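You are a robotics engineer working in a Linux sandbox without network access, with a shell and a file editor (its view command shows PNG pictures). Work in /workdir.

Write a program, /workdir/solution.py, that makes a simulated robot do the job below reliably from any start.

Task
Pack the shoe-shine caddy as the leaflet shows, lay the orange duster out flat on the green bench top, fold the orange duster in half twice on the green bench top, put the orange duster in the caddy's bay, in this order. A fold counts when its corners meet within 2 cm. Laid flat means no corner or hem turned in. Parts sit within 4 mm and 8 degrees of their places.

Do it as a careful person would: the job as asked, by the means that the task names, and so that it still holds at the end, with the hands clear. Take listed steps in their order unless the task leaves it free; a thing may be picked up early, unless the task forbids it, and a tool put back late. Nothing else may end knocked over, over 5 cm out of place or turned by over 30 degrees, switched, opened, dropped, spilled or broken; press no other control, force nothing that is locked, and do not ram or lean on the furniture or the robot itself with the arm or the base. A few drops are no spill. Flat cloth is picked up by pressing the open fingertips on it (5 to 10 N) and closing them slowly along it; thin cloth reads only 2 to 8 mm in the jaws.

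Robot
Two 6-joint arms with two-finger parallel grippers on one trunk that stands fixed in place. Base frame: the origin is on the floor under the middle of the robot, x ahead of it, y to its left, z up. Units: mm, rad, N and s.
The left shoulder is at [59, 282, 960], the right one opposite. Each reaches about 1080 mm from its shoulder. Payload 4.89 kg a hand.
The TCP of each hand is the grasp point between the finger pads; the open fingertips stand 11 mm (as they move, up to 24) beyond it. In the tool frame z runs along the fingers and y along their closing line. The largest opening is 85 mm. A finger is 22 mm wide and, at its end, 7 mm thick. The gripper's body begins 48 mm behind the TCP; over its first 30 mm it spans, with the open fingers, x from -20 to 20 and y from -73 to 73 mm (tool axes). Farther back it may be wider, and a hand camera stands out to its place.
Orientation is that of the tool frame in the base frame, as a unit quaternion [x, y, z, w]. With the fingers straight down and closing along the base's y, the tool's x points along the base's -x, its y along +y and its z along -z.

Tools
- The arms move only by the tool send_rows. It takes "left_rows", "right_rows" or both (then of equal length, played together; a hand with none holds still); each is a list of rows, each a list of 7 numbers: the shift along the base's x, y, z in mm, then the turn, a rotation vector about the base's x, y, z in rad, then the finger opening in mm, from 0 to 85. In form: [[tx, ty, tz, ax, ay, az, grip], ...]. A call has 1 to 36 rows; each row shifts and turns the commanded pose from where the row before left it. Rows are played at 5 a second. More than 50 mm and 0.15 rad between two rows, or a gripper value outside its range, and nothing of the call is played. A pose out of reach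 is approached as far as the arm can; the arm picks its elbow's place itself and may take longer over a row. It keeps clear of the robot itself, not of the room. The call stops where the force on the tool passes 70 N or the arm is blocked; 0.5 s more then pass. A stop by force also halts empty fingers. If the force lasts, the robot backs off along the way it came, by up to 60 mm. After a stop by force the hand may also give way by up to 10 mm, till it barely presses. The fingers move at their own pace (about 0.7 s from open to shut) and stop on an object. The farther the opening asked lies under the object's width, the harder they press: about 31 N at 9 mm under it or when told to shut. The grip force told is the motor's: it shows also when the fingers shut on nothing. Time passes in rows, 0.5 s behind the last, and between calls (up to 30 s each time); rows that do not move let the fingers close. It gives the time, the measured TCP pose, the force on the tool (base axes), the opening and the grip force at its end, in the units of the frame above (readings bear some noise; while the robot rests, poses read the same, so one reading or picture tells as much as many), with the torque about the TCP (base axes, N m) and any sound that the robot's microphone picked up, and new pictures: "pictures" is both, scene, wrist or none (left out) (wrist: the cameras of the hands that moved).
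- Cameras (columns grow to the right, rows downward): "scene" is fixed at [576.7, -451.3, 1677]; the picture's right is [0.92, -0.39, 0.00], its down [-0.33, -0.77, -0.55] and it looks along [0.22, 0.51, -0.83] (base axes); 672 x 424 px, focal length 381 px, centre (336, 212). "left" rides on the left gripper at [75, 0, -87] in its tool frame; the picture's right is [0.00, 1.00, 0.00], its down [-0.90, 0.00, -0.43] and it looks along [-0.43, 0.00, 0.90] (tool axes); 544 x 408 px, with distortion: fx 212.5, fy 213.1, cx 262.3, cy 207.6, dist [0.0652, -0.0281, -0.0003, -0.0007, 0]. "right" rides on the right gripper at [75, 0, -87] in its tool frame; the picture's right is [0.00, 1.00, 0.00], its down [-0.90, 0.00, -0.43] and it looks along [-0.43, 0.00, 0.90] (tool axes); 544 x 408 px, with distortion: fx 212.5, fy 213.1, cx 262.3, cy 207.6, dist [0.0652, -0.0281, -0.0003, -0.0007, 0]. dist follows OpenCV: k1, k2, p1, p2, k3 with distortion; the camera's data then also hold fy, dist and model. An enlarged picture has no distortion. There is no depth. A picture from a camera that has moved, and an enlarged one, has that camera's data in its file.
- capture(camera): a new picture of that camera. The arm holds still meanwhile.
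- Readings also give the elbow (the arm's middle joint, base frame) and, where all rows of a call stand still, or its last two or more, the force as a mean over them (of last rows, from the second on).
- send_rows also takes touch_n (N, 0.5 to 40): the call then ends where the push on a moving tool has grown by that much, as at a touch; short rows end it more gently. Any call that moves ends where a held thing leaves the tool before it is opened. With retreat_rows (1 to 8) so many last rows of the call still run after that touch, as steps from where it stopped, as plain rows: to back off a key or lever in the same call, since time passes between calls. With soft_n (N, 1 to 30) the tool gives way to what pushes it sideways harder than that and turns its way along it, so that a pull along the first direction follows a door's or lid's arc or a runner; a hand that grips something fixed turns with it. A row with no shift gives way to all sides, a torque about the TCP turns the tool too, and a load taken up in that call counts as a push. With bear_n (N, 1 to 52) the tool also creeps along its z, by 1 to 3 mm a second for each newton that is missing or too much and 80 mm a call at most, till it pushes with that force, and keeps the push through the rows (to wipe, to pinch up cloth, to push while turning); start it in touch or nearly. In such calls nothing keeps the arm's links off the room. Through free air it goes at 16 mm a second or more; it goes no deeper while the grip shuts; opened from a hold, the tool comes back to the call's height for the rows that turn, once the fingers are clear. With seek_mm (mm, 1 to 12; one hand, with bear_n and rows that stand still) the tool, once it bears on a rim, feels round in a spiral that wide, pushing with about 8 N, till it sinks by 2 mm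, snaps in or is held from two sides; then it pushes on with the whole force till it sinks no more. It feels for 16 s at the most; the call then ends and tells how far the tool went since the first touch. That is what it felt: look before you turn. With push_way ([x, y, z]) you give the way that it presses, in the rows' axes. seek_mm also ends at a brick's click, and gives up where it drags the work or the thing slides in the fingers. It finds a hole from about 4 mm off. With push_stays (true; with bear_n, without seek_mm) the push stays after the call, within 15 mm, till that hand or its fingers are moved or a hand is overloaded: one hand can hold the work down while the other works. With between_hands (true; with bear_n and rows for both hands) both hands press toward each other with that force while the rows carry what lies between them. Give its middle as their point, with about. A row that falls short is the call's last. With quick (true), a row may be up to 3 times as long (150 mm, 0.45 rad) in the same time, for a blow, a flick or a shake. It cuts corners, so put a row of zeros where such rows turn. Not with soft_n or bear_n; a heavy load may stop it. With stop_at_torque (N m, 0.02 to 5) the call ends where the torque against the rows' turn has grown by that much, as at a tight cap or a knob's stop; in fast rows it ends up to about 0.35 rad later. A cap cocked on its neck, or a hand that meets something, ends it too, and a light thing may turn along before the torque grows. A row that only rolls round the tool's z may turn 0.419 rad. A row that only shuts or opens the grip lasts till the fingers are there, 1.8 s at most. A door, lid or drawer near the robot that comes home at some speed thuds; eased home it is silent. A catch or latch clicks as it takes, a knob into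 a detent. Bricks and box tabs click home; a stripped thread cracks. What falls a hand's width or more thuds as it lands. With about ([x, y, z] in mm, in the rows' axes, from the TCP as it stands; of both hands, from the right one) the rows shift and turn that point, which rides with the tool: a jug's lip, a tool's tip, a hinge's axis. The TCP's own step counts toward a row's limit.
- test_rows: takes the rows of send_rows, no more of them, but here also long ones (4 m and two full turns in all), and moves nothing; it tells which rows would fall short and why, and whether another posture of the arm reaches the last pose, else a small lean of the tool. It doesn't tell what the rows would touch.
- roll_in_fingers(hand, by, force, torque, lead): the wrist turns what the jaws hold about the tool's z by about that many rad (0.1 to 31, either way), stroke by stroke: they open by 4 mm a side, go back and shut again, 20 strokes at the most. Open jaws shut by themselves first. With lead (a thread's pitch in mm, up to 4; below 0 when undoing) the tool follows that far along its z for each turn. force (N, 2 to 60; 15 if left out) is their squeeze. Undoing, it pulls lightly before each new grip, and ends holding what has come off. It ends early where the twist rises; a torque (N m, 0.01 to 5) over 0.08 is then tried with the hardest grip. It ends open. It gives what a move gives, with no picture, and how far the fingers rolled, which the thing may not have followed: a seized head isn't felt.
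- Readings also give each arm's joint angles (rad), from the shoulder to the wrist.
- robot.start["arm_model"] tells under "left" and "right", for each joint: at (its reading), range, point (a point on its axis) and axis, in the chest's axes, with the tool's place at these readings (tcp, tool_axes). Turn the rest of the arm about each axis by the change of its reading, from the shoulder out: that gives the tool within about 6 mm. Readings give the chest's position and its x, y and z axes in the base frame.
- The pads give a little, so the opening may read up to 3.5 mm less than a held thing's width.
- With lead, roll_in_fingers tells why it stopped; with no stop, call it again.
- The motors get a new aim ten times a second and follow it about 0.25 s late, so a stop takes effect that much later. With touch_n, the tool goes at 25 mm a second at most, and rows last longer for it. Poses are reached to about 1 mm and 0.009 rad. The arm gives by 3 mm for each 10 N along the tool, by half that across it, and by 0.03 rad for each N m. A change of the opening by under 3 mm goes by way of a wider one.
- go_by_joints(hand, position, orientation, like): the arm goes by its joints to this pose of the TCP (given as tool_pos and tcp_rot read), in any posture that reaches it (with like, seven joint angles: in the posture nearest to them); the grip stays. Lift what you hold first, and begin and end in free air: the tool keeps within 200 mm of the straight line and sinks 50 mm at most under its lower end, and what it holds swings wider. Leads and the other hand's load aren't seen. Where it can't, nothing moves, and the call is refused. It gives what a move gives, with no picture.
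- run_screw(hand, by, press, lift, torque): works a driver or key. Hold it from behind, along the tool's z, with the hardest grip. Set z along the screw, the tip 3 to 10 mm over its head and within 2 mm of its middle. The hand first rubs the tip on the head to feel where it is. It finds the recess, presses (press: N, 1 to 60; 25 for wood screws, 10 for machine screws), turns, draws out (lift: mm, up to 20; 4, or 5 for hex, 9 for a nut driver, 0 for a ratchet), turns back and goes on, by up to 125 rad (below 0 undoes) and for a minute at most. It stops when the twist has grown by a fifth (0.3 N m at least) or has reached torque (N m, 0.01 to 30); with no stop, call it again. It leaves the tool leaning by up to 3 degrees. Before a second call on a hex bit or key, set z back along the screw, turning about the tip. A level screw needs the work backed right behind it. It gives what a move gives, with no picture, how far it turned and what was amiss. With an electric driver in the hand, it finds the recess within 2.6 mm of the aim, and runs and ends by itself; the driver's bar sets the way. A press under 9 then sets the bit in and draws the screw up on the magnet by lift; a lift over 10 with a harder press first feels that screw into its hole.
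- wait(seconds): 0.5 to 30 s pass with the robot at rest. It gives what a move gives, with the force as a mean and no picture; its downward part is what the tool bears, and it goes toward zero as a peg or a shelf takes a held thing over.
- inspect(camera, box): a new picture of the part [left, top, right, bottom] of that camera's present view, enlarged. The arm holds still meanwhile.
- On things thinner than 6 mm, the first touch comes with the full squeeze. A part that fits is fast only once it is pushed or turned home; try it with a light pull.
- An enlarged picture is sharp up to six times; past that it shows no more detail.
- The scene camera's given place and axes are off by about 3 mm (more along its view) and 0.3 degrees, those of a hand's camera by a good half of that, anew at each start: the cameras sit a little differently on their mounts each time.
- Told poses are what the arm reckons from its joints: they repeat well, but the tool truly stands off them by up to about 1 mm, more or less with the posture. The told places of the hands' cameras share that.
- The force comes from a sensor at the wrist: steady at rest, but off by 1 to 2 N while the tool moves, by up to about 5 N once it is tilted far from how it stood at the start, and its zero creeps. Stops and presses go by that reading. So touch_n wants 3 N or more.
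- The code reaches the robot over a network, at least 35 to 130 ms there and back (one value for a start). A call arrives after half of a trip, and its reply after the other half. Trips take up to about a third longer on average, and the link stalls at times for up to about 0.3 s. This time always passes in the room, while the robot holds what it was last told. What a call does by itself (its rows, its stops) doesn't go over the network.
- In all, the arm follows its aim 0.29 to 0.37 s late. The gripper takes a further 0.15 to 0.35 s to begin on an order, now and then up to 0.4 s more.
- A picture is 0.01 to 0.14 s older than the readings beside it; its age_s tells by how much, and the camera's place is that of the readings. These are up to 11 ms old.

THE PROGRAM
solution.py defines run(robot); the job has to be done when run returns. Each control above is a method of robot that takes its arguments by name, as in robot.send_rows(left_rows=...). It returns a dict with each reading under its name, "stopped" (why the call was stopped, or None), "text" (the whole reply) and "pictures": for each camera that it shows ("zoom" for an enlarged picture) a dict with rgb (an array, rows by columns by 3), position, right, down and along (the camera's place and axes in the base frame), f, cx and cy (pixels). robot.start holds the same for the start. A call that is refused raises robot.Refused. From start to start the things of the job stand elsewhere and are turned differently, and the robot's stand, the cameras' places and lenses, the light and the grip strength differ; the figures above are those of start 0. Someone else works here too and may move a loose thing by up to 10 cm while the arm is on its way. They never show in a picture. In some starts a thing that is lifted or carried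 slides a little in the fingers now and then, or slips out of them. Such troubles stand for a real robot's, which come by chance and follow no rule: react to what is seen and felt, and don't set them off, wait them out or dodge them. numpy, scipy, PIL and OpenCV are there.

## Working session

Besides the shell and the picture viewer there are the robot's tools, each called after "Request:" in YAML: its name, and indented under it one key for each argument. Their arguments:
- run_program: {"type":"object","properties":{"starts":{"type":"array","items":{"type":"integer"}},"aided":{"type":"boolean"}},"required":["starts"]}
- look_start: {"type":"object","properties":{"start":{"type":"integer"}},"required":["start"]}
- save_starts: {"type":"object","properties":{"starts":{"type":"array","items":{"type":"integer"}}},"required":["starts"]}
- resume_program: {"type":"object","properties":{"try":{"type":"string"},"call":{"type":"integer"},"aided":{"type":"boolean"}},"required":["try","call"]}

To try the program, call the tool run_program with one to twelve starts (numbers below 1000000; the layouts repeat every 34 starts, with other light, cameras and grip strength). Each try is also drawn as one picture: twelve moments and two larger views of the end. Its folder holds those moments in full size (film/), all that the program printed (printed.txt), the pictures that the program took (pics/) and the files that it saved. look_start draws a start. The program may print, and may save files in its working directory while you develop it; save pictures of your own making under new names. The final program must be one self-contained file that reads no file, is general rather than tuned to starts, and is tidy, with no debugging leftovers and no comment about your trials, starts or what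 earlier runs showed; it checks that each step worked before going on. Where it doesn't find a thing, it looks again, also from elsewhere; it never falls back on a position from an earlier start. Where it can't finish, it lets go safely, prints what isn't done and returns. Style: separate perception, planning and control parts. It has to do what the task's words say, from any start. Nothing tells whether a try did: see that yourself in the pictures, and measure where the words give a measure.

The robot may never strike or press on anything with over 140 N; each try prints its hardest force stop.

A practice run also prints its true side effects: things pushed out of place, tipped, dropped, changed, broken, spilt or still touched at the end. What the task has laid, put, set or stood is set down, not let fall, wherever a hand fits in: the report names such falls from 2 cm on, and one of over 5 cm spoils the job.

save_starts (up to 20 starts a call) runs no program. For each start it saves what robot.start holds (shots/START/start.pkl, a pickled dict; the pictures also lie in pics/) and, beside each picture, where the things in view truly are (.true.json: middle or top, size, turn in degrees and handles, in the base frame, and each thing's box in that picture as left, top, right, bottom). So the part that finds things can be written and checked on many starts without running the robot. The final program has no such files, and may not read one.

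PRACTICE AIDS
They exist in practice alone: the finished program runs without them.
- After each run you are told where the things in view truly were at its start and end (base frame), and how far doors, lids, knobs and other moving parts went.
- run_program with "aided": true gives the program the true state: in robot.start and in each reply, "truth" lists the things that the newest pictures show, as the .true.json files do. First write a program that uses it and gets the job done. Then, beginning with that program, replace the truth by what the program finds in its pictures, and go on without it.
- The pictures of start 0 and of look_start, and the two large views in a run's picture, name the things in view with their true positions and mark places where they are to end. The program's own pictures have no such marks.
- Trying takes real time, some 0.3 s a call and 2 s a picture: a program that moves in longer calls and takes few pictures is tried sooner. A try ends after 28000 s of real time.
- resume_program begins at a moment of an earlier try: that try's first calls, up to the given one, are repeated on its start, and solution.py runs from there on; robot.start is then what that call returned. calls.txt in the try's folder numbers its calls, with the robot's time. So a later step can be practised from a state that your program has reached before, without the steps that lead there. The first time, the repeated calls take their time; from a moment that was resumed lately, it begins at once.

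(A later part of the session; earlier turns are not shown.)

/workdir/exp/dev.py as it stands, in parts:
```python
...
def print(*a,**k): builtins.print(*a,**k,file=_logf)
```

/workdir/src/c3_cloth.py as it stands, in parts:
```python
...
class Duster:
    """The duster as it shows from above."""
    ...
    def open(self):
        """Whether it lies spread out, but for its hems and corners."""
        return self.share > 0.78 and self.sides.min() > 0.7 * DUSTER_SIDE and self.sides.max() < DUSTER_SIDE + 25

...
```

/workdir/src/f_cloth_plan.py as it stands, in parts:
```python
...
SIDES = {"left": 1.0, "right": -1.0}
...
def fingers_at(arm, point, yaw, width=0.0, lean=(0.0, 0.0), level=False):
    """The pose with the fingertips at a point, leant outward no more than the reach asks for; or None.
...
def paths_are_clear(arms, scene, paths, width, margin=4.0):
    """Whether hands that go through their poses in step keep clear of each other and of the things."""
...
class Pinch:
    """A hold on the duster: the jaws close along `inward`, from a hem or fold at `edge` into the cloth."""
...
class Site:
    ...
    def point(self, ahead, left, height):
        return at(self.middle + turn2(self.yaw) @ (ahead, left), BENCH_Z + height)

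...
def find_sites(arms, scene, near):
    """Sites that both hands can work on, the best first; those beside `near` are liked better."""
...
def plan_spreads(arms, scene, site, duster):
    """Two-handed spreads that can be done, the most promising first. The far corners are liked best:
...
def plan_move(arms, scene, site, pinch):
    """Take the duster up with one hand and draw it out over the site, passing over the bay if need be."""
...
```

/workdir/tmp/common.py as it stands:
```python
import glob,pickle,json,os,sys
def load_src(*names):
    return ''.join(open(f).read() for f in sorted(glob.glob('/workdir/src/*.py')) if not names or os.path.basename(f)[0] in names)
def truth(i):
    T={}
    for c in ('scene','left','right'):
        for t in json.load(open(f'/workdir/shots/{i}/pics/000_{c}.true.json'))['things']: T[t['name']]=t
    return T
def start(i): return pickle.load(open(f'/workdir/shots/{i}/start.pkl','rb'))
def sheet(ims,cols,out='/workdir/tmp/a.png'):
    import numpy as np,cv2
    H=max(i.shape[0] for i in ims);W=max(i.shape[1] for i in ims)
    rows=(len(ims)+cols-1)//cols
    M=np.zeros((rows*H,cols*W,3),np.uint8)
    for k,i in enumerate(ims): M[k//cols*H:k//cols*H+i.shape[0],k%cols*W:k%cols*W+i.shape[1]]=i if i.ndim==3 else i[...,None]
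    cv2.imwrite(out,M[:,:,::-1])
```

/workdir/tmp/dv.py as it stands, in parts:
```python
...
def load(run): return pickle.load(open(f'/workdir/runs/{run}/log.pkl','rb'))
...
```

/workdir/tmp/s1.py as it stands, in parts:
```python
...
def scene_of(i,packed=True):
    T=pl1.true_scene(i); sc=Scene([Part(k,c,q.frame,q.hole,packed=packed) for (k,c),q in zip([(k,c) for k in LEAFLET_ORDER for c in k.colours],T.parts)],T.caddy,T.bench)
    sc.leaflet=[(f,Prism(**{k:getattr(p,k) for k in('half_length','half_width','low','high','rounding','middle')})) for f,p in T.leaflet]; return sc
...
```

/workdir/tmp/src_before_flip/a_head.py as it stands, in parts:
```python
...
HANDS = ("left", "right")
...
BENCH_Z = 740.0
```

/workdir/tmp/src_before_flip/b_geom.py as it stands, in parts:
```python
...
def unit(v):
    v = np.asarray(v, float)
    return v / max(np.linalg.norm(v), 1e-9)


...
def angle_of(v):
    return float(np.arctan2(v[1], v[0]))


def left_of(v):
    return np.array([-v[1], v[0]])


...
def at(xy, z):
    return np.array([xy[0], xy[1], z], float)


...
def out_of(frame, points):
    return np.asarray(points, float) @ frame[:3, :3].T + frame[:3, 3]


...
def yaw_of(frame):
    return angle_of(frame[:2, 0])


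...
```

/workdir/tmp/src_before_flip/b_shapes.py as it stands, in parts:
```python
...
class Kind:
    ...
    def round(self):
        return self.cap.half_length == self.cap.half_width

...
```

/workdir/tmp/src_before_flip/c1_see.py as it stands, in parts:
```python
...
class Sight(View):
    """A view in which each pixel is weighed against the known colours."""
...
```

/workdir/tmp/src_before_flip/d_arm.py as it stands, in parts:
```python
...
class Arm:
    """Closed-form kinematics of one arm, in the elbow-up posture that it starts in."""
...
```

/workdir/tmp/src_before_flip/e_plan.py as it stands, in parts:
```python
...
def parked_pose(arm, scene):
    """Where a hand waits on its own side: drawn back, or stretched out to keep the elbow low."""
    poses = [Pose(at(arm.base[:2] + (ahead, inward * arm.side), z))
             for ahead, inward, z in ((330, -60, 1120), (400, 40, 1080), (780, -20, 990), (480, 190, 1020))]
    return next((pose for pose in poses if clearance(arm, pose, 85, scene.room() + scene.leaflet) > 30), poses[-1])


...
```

```bash
cd /workdir/runs; ls 042_start2 062_start4; cat 042_start2/dev.txt | cut -c1-160; for r in 04[3-9]_start2 05*_start2 06[01]_start2; do echo == $r; grep -v "call " $r/dev.txt | cut -c1-150 | tail -7; done 2>/dev/null | head -120
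```

```text
042_start2:
calls.txt
dev.txt
film
film.png
hist.pkl
log.pkl
pics
printed.txt
seen.pkl
solution.py

062_start4:
calls.txt
dev.txt
film
film.png
hist.pkl
log.pkl
pics
printed.txt
seen.pkl
solution.py
VARIANT dict(ends=slice(0,1),sweep=0,pitch=.8,shift=12)
[2 232] seen share 0.53/0.53 top 757 [278 124 283 140 307 313]   0:0.8 -:0.8 -:0.6 2:0.3
[8 247] closed w8.0 g14 F11
[8 247] pinched l:- w8.0 g14 lean0.0
lifted 6.4
laid 6.0
[15 264] seen share 0.27/0.28 top 759 [138 134 141 138 194 195]   -:0.8 0:0.8 -:0.8 -:0.3
FOLD2 corner spread 17 [[9, -3, 1], [6, 6, 7], [0, 7, 12]] [0.5 0.9]
[23 280] seen share 0.28/0.27 top 758 [137 135 141 139 195 196]   -:0.9 -:0.8 0:0.8 -:0.4
SMOOTH corner spread 17 [[9, -3, 1], [6, 6, 7], [0, 6, 12]]
[31 298] seen share 0.27/0.28 top 756 [138 135 141 137 195 195]   -:0.8 0:0.8 -:0.7 -:0.4
SMOOTH corner spread 13 [[8, -5, 1], [6, 1, 8], [1, 4, 8]]
real 113.61804842948914
== 043_start2
[15 258] seen share 0.27/0.27 top 783 [132 137 140 137 196 190]   -:0.8 0:0.7 -:0.5 -:0.3
FOLD2 corner spread 151 [[8, 5, 0], [-110, 98, 21], [6, 2, 27]] [-0.5 -0.9]
[23 273] seen share 0.28/0.27 top 781 [132 137 138 137 196 189]   0:0.8 -:0.7 -:0.5 -:0.3
SMOOTH corner spread 141 [[9, 5, 0], [7, 3, 25], [-93, 100, 28]]
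[31 289] seen share 0.28/0.28 top 781 [130 139 142 138 198 189]   0:0.9 -:0.7 -:0.4
SMOOTH corner spread 149 [[8, 7, 0], [13, 0, 10], [-97, 100, 25]]
real 114.04470229148865
== 044_start2
[14 258] seen share 0.28/0.28 top 759 [137 134 143 138 195 196]   0:0.9 -:0.9 -:0.5 -:0.4
FOLD2 corner spread 21 [[9, -3, 1], [6, 9, 5], [0, 9, 16]] [0.5 0.9]
[22 275] seen share 0.28/0.28 top 757 [137 134 142 137 194 195]   0:0.9 -:0.8 -:0.5 -:0.4
SMOOTH corner spread 20 [[8, -4, 1], [5, 6, 7], [0, 8, 15]]
[30 295] seen share 0.28/0.28 top 757 [137 135 141 138 194 196]   0:0.9 -:0.9 -:0.6 -:0.4
SMOOTH corner spread 14 [[8, -5, 2], [1, 6, 8], [5, 3, 9]]
real 128.00630736351013
== 045_start2
[14 257] seen share 0.28/0.27 top 770 [129 145 141 142 199 195]   -:0.8 -:0.6 0:0.6 -:0.4
FOLD2 corner spread 30 [[7, 2, 0], [-22, -4, 8], [6, -6, 17]] [-0.5 -0.9]
[22 273] seen share 0.28/0.27 top 768 [131 144 144 139 199 196]   -:0.8 -:0.5 0:0.5 -:0.3 -:0.1
SMOOTH corner spread 31 [[6, 3, 0], [-23, -3, 6], [8, -5, 11]]
[30 289] seen share 0.28/0.28 top 768 [130 143 144 140 197 196]   -:0.8 -:0.5 0:0.5 -:0.4 -:0.1
SMOOTH corner spread 24 [[7, 4, 0], [-14, -6, 4], [9, -4, 6]]
real 113.90781950950623
== 046_start2
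[9 247] pinched l:- w8.8 g20 lean0.0
  END 1 lifted 5.6
levers ['-0@12N', '14@11N', '14@12N']
[23 266] closed w8.0 g20 F12
[23 266] pinched l:- w8.0 g20 lean0.0
  END 0 lifted 5.6
real 103.8711507320404
== 047_start2
VARIANT dict(opening=56,force=24,step=1.2,fine=3.6)
[2 233] seen share 0.53/0.53 top 757 [279 130 277 139 305 313]   0:0.8 -:0.7 -:0.5 2:0.3
levers ['10@21N', '3@24N', '13@24N']
[9 249] closed w11.2 g19 F25
[9 249] pinched l:- w11.2 g19 lean0.0
GAVE UP a hand fell short of its goal
real 38.974369525909424
== 048_start2
VARIANT dict(opening=64,force=24,step=1.6,fine=3.6)
[2 233] seen share 0.53/0.53 top 757 [279 130 277 139 305 313]   0:0.8 -:0.7 -:0.5 2:0.3
levers ['-2@20N', '1@23N', '7@22N']
[9 249] closed w13.2 g20 F23
[9 249] pinched l:- w13.2 g20 lean0.0
GAVE UP a hand fell short of its goal
real 32.84416055679321
== 049_start2
[10 253] pinched l:- w7.2 g16 lean0.0
  END 1 lifted 3.6
levers ['5@22N', '-0@23N', '1@23N']
[24 276] closed w4.0 g20 F25
[24 276] pinched l:- w4.0 g20 lean0.0
  END 0 lifted 3.2
real 116.04135847091675
== 050_start2
[9 314] closed w14.4 g16 F13
[9 314] pinched l:- w14.4 g16 lean0.1
lifted left 13.6
laid 13.6 [ 0.2 -0.3  1.6]
[19 336] seen share 0.51/0.21 top 790 [173 237 173 239 296 293]   -:0.5 -:0.4 -:0.3 2:0.3 2:0.3
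STOWED corner spread 32 [[-17, -1, 0], [14, -6, 0], [-17, 2, 1]]
real 108.17925977706909
== 051_start2
[9 315] closed w12.4 g18 F14
[9 315] pinched l:- w12.4 g18 lean0.1
lifted left 10.8
laid 7.6 [ 0.  -0.7  0.4]
[19 338] seen share 0.46/0.21 top 786 [174 236 172 238 295 292]   -:0.4 -:0.4 -:0.3 -:0.2 -:0.2
STOWED corner spread 56 [[-29, 6, 0], [22, 17, 0], [-26, -1, 22]]
real 146.817396402359
== 052_start2
[10 317] closed w12.0 g19 F15
[10 317] pinched l:- w12.0 g19 lean0.1
lifted left 6.8
laid 6.8 [ 0.3 -1.1  1.9]
[20 340] seen share 0.58/0.22 top 793 [236 172 239 176 292 296]   -:0.6 -:0.5 -:0.4 -:0.2 -:0.0
STOWED corner spread 23 [[7, -6, 2], [11, 0, 13], [6, -3, 22]]
real 133.41054606437683
== 053_start2
[9 316] closed w14.4 g12 F14
[9 316] pinched l:- w14.4 g12 lean0.1
lifted left 10.0
laid 8.8 [0.2 0.1 1.7]
[19 338] seen share 0.58/0.2 top 793 [175 236 172 238 295 292]   -:0.5 -:0.3 -:0.2 -:0.2
STOWED corner spread 30 [[-13, 26, 6], [-1, 16, 14], [1, 16, 22]]
real 128.870441198349
== 054_start2
[17 337] seen share 0.58/0.22 top 791 [174 237 173 238 295 292]   -:0.5 -:0.4 -:0.3 -:0.2
STOWED corner spread 29 [[-3, 17, 0], [5, 3, 13], [3, 0, 23]]
[28 366] seen share 0.52/0.25 top 778 [174 236 172 238 294 292]   -:0.4 -:0.4 -:0.3 -:0.2 -:0.2
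SMOOTH corner spread 51 [[27, -8, 0], [-1, -18, 0], [47, -5, 12]]
[39 392] seen share 0.58/0.26 top 775 [174 236 173 238 295 293]   -:0.4 -:0.3 -:0.2 -:0.1 -:0.0
SMOOTH corner spread 58 [[36, -16, 0], [-1, -16, 0], [56, -16, 5]]
real 227.19612216949463
== 055_start2
[17 336] seen share 0.62/0.34 top 784 [237 171 256 202 293 324]   -:0.4 -:0.2 -:0.1 3:0.1
STOWED corner spread 133 [[115, -66, 10], [18, -21, 11], [111, -61, 12]]
[28 363] seen share 0.62/0.34 top 785 [236 171 255 202 292 324]   -:0.3 -:0.2 -:0.2 3:0.0 -:0.0
SMOOTH corner spread 132 [[121, 53, 10], [12, 14, 11], [118, 49, 11]]
[39 389] seen share 0.62/0.33 top 786 [237 170 250 201 291 319]   -:0.3 -:0.3 -:0.2 -:0.0 0:0.0
SMOOTH corner spread 127 [[10, 16, 7], [115, 52, 11], [113, 48, 11]]
real 201.4566650390625
== 056_start2
[17 334] seen share 0.58/0.2 top 783 [236 172 238 175 292 296]   -:0.5 -:0.3 -:0.2 -:0.2 -:0.0
STOWED corner spread 28 [[-9, -11, 2], [15, -13, 16], [12, -14, 18]]
[27 359] seen share 0.58/0.21 top 789 [174 236 173 239 295 292]   -:0.3 -:0.3 -:0.3 -:0.2
SMOOTH corner spread 28 [[-3, 3, 2], [22, 8, 13], [20, 10, 15]]
[38 385] seen share 0.57/0.22 top 783 [236 173 239 175 293 295]   -:0.6 -:0.3 -:0.2 -:0.1 -:0.0
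SMOOTH corner spread 30 [[-5, 5, 4], [15, 15, 17], [15, 16, 21]]
real 152.07234358787537
== 057_start2
[17 335] seen share 0.58/0.22 top 793 [236 173 238 173 292 295]   -:0.4 -:0.3 -:0.3 -:0.2
STOWED corner spread 34 [[21, 5, 3], [-11, -1, 14], [-6, 5, 19]]
[27 360] seen share 0.58/0.22 top 790 [175 236 173 238 295 293]   -:0.6 -:0.3 -:0.2 -:0.2 -:0.0
SMOOTH corner spread 14 [[4, -6, 5], [3, 4, 10], [9, 2, 11]]
[37 385] seen share 0.58/0.22 top 790 [174 237 172 237 295 292]   -:0.3 -:0.3 -:0.3 -:0.2 -:0.0
SMOOTH corner spread 14 [[3, 1, 1], [0, -7, 1], [12, 0, 2]]
real 179.37966513633728
```

```bash
cd /workdir; for r in 058 059 060 061; do echo == $r; grep -v "call " runs/${r}_start2/dev.txt | cut -c1-150 | tail -7; done; cat tmp/s1.py | head -30; cat tmp/top.py
```

```text
== 058
[8 314] pinched l:0 w4.8 g20 lean0.1
lifted left 4.0
laid 4.4 [ 0.8 -1.   2.9]
[18 337] seen share 0.59/0.26 top 774 [235 173 238 175 293 295]   -:0.6 -:0.4 -:0.3 -:0.2 -:0.0
STOWED corner spread 15 [[6, 7, 1], [6, 8, 11], [6, 3, 11]]
GAVE UP a hand fell short of its goal
real 143.45395255088806
== 059
[9 320] pinched l:0 w4.8 g19 lean0.1
lifted left 4.4
laid 4.4 [1.1 1.1 5. ]
[19 343] seen share 0.58/0.25 top 788 [176 236 172 239 297 292]   -:0.4 -:0.3 -:0.3 -:0.2
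STOWED corner spread 20 [[-1, 1, 3], [-12, -6, 9], [1, 4, 20]]
GAVE UP a hand fell short of its goal
real 131.41296768188477
== 060
[8 314] pinched l:- w3.6 g20 lean0.1
lifted left 3.2
laid 3.2 [ 0.2 -0.8  9.3]
[18 337] seen share 0.58/0.19 top 807 [174 236 172 238 294 292]   -:0.4 -:0.3 -:0.2 -:0.2
STOWED corner spread 56 [[-8, 23, 10], [20, 45, 11], [-12, -1, 13]]
GAVE UP a hand fell short of its goal
real 147.84622883796692
== 061
[8 314] pinched l:- w8.4 g20 lean0.1
lifted left 6.0
laid 5.6 [1.2 0.1 2.9]
[18 336] seen share 0.58/0.25 top 793 [175 236 173 238 295 293]   -:0.4 -:0.3 -:0.2 -:0.1 -:0.0
STOWED corner spread 31 [[11, 4, 7], [11, -2, 9], [9, -3, 29]]
GAVE UP a hand fell short of its goal
real 125.3136396408081
from common import *
import time,pl1
exec(load_src())
np.set_printoptions(precision=2,suppress=True,linewidth=200)
def scene_of(i,packed=True):
    T=pl1.true_scene(i); sc=Scene([Part(k,c,q.frame,q.hole,packed=packed) for (k,c),q in zip([(k,c) for k in LEAFLET_ORDER for c in k.colours],T.parts)],T.caddy,T.bench)
    sc.leaflet=[(f,Prism(**{k:getattr(p,k) for k in('half_length','half_width','low','high','rounding','middle')})) for f,p in T.leaflet]; return sc
def rect(c,yaw,a,b):
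    r=Prism(a/2,b/2,0,0).rim(0)[:,:2]; r=np.linspace(r,np.roll(r,-1,0),200,endpoint=False).transpose(1,0,2).reshape(-1,2); return Duster(c+r@turn2(yaw).T,True)
if __name__=='__main__':
  for i in map(int,sys.argv[1:]):
    sc=scene_of(i); s=start(i); arms={h:Arm(s,h) for h in HANDS}; t0=time.time()
    d={**truth(i),**truth(i+34)}['orange duster']; site=next(find_sites(arms,sc,np.array(d['centre'][:2])),None); t1=time.time()
    out=f"{i} {(sc.bench+BENCH_SIZE/2).astype(int)} site {site.middle-sc.caddy[:2,3]} {site.yaw}"
    h=plan_fold(arms,sc,rect(site.middle,site.yaw,270,270),0)
    if h:
        w=h.pinches['left'].inward; out+=f" f1 way {w} cost {h.cost:.1f}"; c=site.middle+w*67
        h=plan_fold(arms,sc,rect(c,angle_of(w),138,270),1)
    if h:
        (hand,p),=h.pinches.items(); out+=f" f2 {hand} {p.inward} {h.cost:.1f}"; c=c+p.inward*67
        h=plan_stow(arms,sc,rect(c,angle_of(w),138,138),-p.inward)
    if h: out+=f" stow {list(h.grips)} {h.cost:.1f}"
    print(out,f'{t1-t0:.0f}s {time.time()-t1:.0f}s',flush=True)
from common import *
exec(load_src('a','b'))
# top.py cols w run:slice ... rectified top views of the duster (x up, y left), true corners marked
cols,w=int(sys.argv[1]),int(sys.argv[2]); ims=[]
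for r in sys.argv[3:]:
    r,_,sl=r.partition(':'); d=f'/workdir/runs/{r}'
    L={n:p for n,c,p,t in pickle.load(open(d+'/log.pkl','rb')) if c=='zoom'}
    S=eval(f"pickle.load(open(d+'/seen.pkl','rb'))[{sl or ':'}]")
    for n,o,t,m in S:
        v=View(L[n]); c=(o.min(0)+o.max(0))/2; R=210 if np.ptp(o,axis=0).max()>230 else 125; g=Grid(c-R,c+R,2*R/w); im=v.sample(v.rgb,g.points(742)[:w,:w])[::-1,::-1].copy()
        for i,k in enumerate(t['own_corners']):
            y,x=w-1-g.cell(k[:2]); cv2.circle(im,(int(x),int(y)),2,(0,0,255),-1); cv2.putText(im,f'{i}:{k[2]-741:.0f}',(int(x)-8,int(y)-5),0,.35,(255,255,255))
        cv2.putText(im,f"{r[9:]}/{n} {t['lies_open']}",(2,12),0,.45,(255,255,0)); ims.append(im)
sheet(ims,cols)
```

```bash
cd /workdir/tmp; cat common.py | head -40; cat > b1.py <<'E'
from common import *
exec(load_src())
ims=[]
for r in ('058','059','060'):
    L=[(n,p) for n,c,p,t in pickle.load(open(f'/workdir/runs/{r}_start2/log.pkl','rb')) if c=='zoom']
    s=Sight(L[-1][1]); k=s.likeness
    ims+=[s.rgb,(np.dstack([k['orange'],k['wood'],k['brown']+k['red']])*255).astype(np.uint8)]
sheet(ims,2)
E
python3 b1.py
```

```text
import glob,pickle,json,os,sys
def load_src(*names):
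    return ''.join(open(f).read() for f in sorted(glob.glob('/workdir/src/*.py')) if not names or os.path.basename(f)[0] in names)
def truth(i):
    T={}
    for c in ('scene','left','right'):
        for t in json.load(open(f'/workdir/shots/{i}/pics/000_{c}.true.json'))['things']: T[t['name']]=t
    return T
def start(i): return pickle.load(open(f'/workdir/shots/{i}/start.pkl','rb'))
def sheet(ims,cols,out='/workdir/tmp/a.png'):
    import numpy as np,cv2
    H=max(i.shape[0] for i in ims);W=max(i.shape[1] for i in ims)
    rows=(len(ims)+cols-1)//cols
    M=np.zeros((rows*H,cols*W,3),np.uint8)
    for k,i in enumerate(ims): M[k//cols*H:k//cols*H+i.shape[0],k%cols*W:k%cols*W+i.shape[1]]=i if i.ndim==3 else i[...,None]
    cv2.imwrite(out,M[:,:,::-1])
```

View /workdir/tmp/a.png

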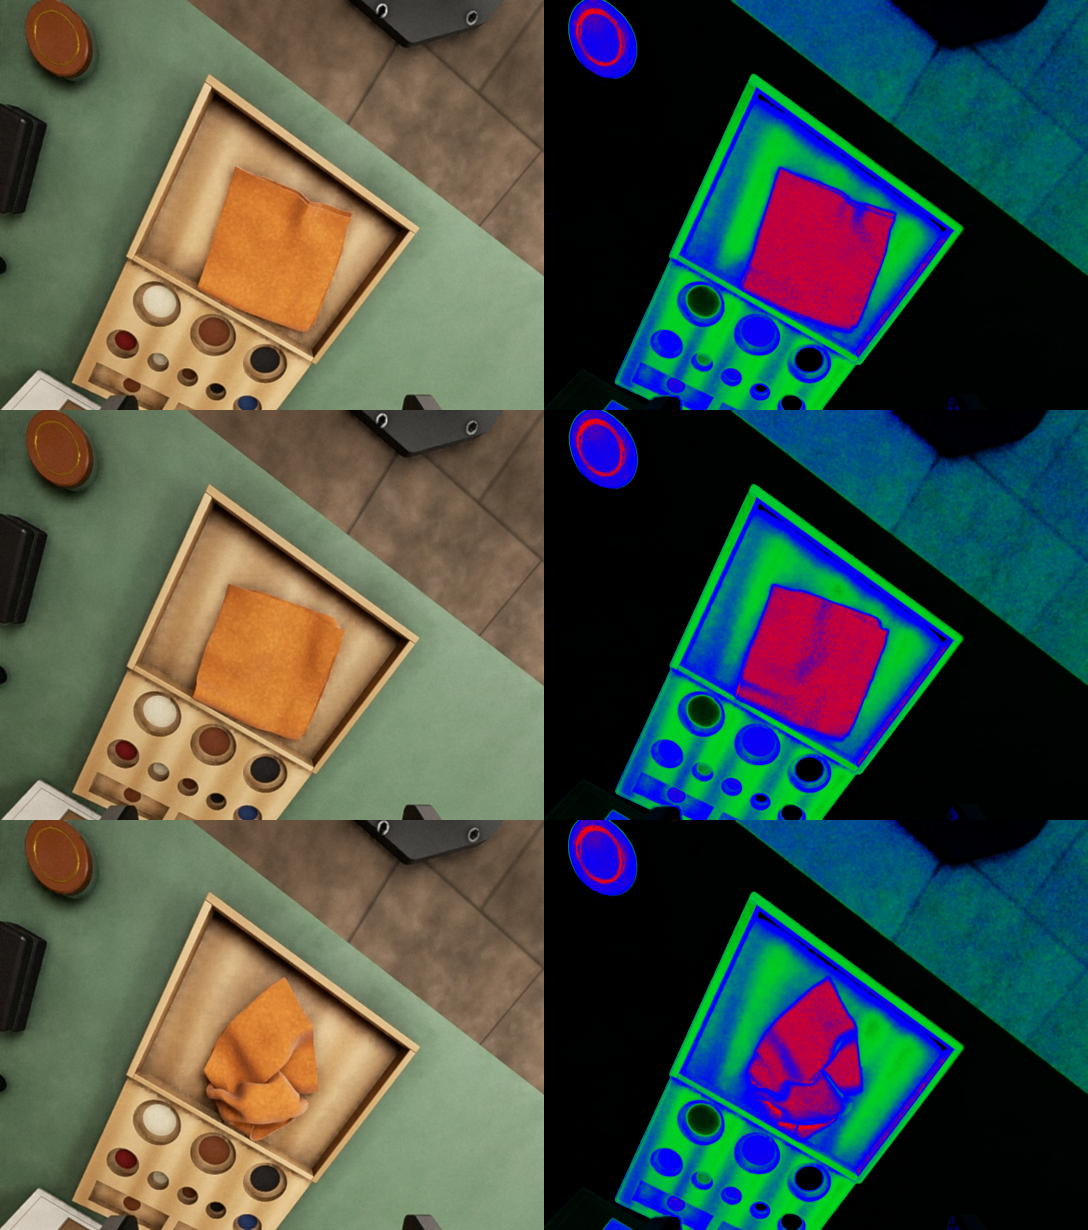

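```bash
cd /workdir/tmp; cat > s5.py <<'E'
from s1 import *
for i in (0,8):
    sc=scene_of(i); s=start(i); arms={h:Arm(s,h) for h in HANDS}
    S=pickle.load(open(f'/workdir/runs/062_start{i}/seen.pkl','rb')); d=Duster(S[0][1],True)
    site=next(find_sites(arms,sc,d.middle))
    print(i,'bench',sc.bench,'caddy',sc.caddy[:2,3],'leaflet',sc.leaflet[0][0][:2,3],yaw_of(sc.leaflet[0][0]),'duster',d.middle,'site',site.middle,site.yaw,[parked_pose(arms[h],sc).pos for h in HANDS])
    print(' spreads',len(list(plan_spreads(arms,sc,site,d))))
    o=d.outline; print(' moves',[(lambda h:h and list(h.grips))(plan_move(arms,sc,site,Pinch(o[k],left_of(unit(o[(k+12)%len(o)]-o[k-12])),50.))) for k in range(0,len(o),60)])
E
python3 s5.py; grep -v "call " ../runs/062_start0/dev.txt | cut -c1-110 | head -12;  grep -v "call " ../runs/062_start8/dev.txt | cut -c1-110 | head -22
```

```text
0 bench [ 625. -495.] caddy [845.  90.] leaflet [1085.  140.] 0.0 duster [833.97 383.48] site [ 835. -260.] 0.25 [array([ 390.1,  480.1, 1120. ]), array([ 840.1, -439.9,  990. ])]
 spreads 0
 moves [None, None, None, None, None, None, None, None, None, None, None]
8 bench [ 575. -495.] caddy [795.  90.] leaflet [1035.  140.] 0.0 duster [678.91 432.1 ] site [ 785. -260.] 0.25 [array([ 390.1,  480.2, 1120. ]), array([ 840.1, -439.8,  990. ])]
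 spreads 8
 moves [['right'], None, ['right'], None, None, None, None, None, None, None, None, None, ['right']]
{'diagonal': False, 'sweep': 0.0, 'bias': 0, 'force': 5.0}
[22 39] seen 0.27/0.26 3:0.7 -:0.3 0:0.1 -:0.1 
[22 39] site [ 830. -269.] 0.25
duster: the duster can't be taken up; looking again
[28 49] seen 0.12/0.26 -:0.7 -:0.2 -:0.1 -:0.0 
duster: the duster can't be taken up; looking again
[33 58] seen 0.12/0.26 -:0.4 -:0.3 -:0.1 -:0.0 
duster: the duster can't be taken up; looking again
[38 65] seen 0.12/0.26 -:0.9 -:0.2 -:0.1 -:0.0 
duster: the duster can't be taken up; looking again
[43 73] seen 0.12/0.26 -:0.4 -:0.2 -:0.2 -:0.0 
duster: the duster can't be taken up; looking again
{'diagonal': False, 'sweep': 0.0, 'bias': -0.4, 'force': 5.0}
[22 39] seen 0.34/0.34 2:1.0 3:0.9 -:0.2 -:0.2 
[22 39] site [ 786. -257.] 0.25
[30 61] pinched l:3 r:2 w2.3 g32 w2.0 g30
[41 94] seen 0.99/0.86 2:0.7 1:0.6 3:0.3 -:0.1 
[50 122] pinched l:0 r:1 w0.0 g34 w2.3 g30
duster: the duster is not in the jaws; looking again
[57 139] seen 0.84/0.78 in 39 true [-11, -52, -17, -30] z [0, 5, 2, 2] 
[68 170] pinched l:0 r:1 w0.0 g11 w1.7 g22
duster: the duster is not in the jaws; looking again
[75 187] seen 0.79/0.75 in 41 true [-6, -70, -18, -56] z [0, 3, 2, 1] 
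[84 214] pinched l:0 r:1 w2.9 g26 w1.7 g24
[93 239] seen 0.76/0.7 2:0.8 3:0.5 -:0.2 -:0.2 
[102 266] pinched l:3 r:2 w1.7 g28 w2.0 g14
[111 291] seen 1.00/0.89 in 18 true [-24, -4, -2, -4] z [24, 2, 3, 1] 
    wipe -94deg [18, 37]
[125 317] seen 0.99/0.88 in 21 true [-24, -4, -2, -19] z [39, 1, 5, 2] 
    wipe 86deg [26, 21]
[139 343] seen 0.96/0.89 in 22 true [-47, -6, -4, 3] z [0, 0, 0, 2] 
    wipe -177deg [11]
[147 361] seen 0.96/0.88 in 27 true [-53, -1, -6, 3] z [0, 1, 0, 2] 
[155 380] pinched l:2 r:1 w2.3 g42 w2.3 g35
```

View /workdir/start0/pics/000_scene.png

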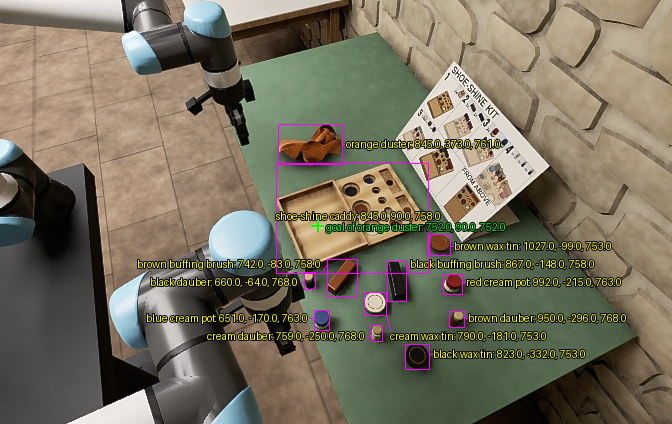

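```bash
cd /workdir/tmp; cat > s6.py <<'E'
from s1 import *
for i in (0,8):
    sc=scene_of(i); s=start(i); arms={h:Arm(s,h) for h in HANDS}
    S=pickle.load(open(f'/workdir/runs/062_start{i}/seen.pkl','rb')); d=Duster(S[0][1],True)
    site=next(find_sites(arms,sc,d.middle))
    for hand in HANDS:
      for off in (0,80):
        points = [at(d.middle, BENCH_Z + 80), at(d.middle, BENCH_Z + 330)]+[out_of(sc.caddy, (-120, y, 400)) for y in (190 , 0, -190 )]+[site.point(ahead, off*SIDES[hand], height) for ahead, height in ((175, 360), *site.DRAW)]
        out=[]
        for p in points:
            po=fingers_at(arms[hand],p,angle_of(p-arms[hand].base))
            out.append(None if po is None else (round(np.linalg.norm(po.lean),1),int(paths_are_clear(arms,sc,{hand:[po]},50))))
        print(i,hand,off,out)
E
python3 s6.py
```

```text
0 left 0 [(np.float64(0.0), 1), (np.float64(0.0), 1), (np.float64(0.0), 1), (np.float64(0.0), 1), (np.float64(0.2), 1), None, None, (np.float64(1.0), 1), (np.float64(0.6), 1), (np.float64(0.4), 1), (np.float64(0.2), 1)]
0 left 80 [(np.float64(0.0), 1), (np.float64(0.0), 1), (np.float64(0.0), 1), (np.float64(0.0), 1), (np.float64(0.2), 1), None, (np.float64(1.0), 1), (np.float64(0.6), 1), (np.float64(0.4), 1), (np.float64(0.1), 1), (np.float64(0.0), 1)]
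0 right 0 [None, None, (np.float64(0.6), 1), (np.float64(0.2), 1), (np.float64(0.0), 1), (np.float64(0.5), 1), (np.float64(0.4), 1), (np.float64(0.1), 1), (np.float64(0.0), 1), (np.float64(0.0), 1), (np.float64(0.0), 1)]
0 right 80 [None, None, (np.float64(0.6), 1), (np.float64(0.2), 1), (np.float64(0.0), 1), (np.float64(0.6), 1), (np.float64(0.5), 1), (np.float64(0.1), 1), (np.float64(0.0), 1), (np.float64(0.0), 1), (np.float64(0.0), 1)]
8 left 0 [(np.float64(0.0), 1), (np.float64(0.0), 1), (np.float64(0.0), 1), (np.float64(0.0), 1), (np.float64(0.1), 1), None, None, (np.float64(0.8), 1), (np.float64(0.4), 1), (np.float64(0.2), 1), (np.float64(0.1), 1)]
8 left 80 [(np.float64(0.0), 1), (np.float64(0.0), 1), (np.float64(0.0), 1), (np.float64(0.0), 1), (np.float64(0.1), 1), (np.float64(0.9), 1), (np.float64(0.8), 1), (np.float64(0.5), 1), (np.float64(0.2), 1), (np.float64(0.0), 1), (np.float64(0.0), 1)]
8 right 0 [(np.float64(0.7), 1), (np.float64(0.9), 1), (np.float64(0.5), 1), (np.float64(0.1), 1), (np.float64(0.0), 1), (np.float64(0.4), 1), (np.float64(0.3), 1), (np.float64(0.0), 1), (np.float64(0.0), 1), (np.float64(0.0), 1), (np.float64(0.0), 1)]
8 right 80 [(np.float64(0.7), 1), (np.float64(0.9), 1), (np.float64(0.5), 1), (np.float64(0.1), 1), (np.float64(0.0), 1), (np.float64(0.4), 1), (np.float64(0.3), 1), (np.float64(0.0), 1), (np.float64(0.0), 1), (np.float64(0.0), 1), (np.float64(0.0), 1)]
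```

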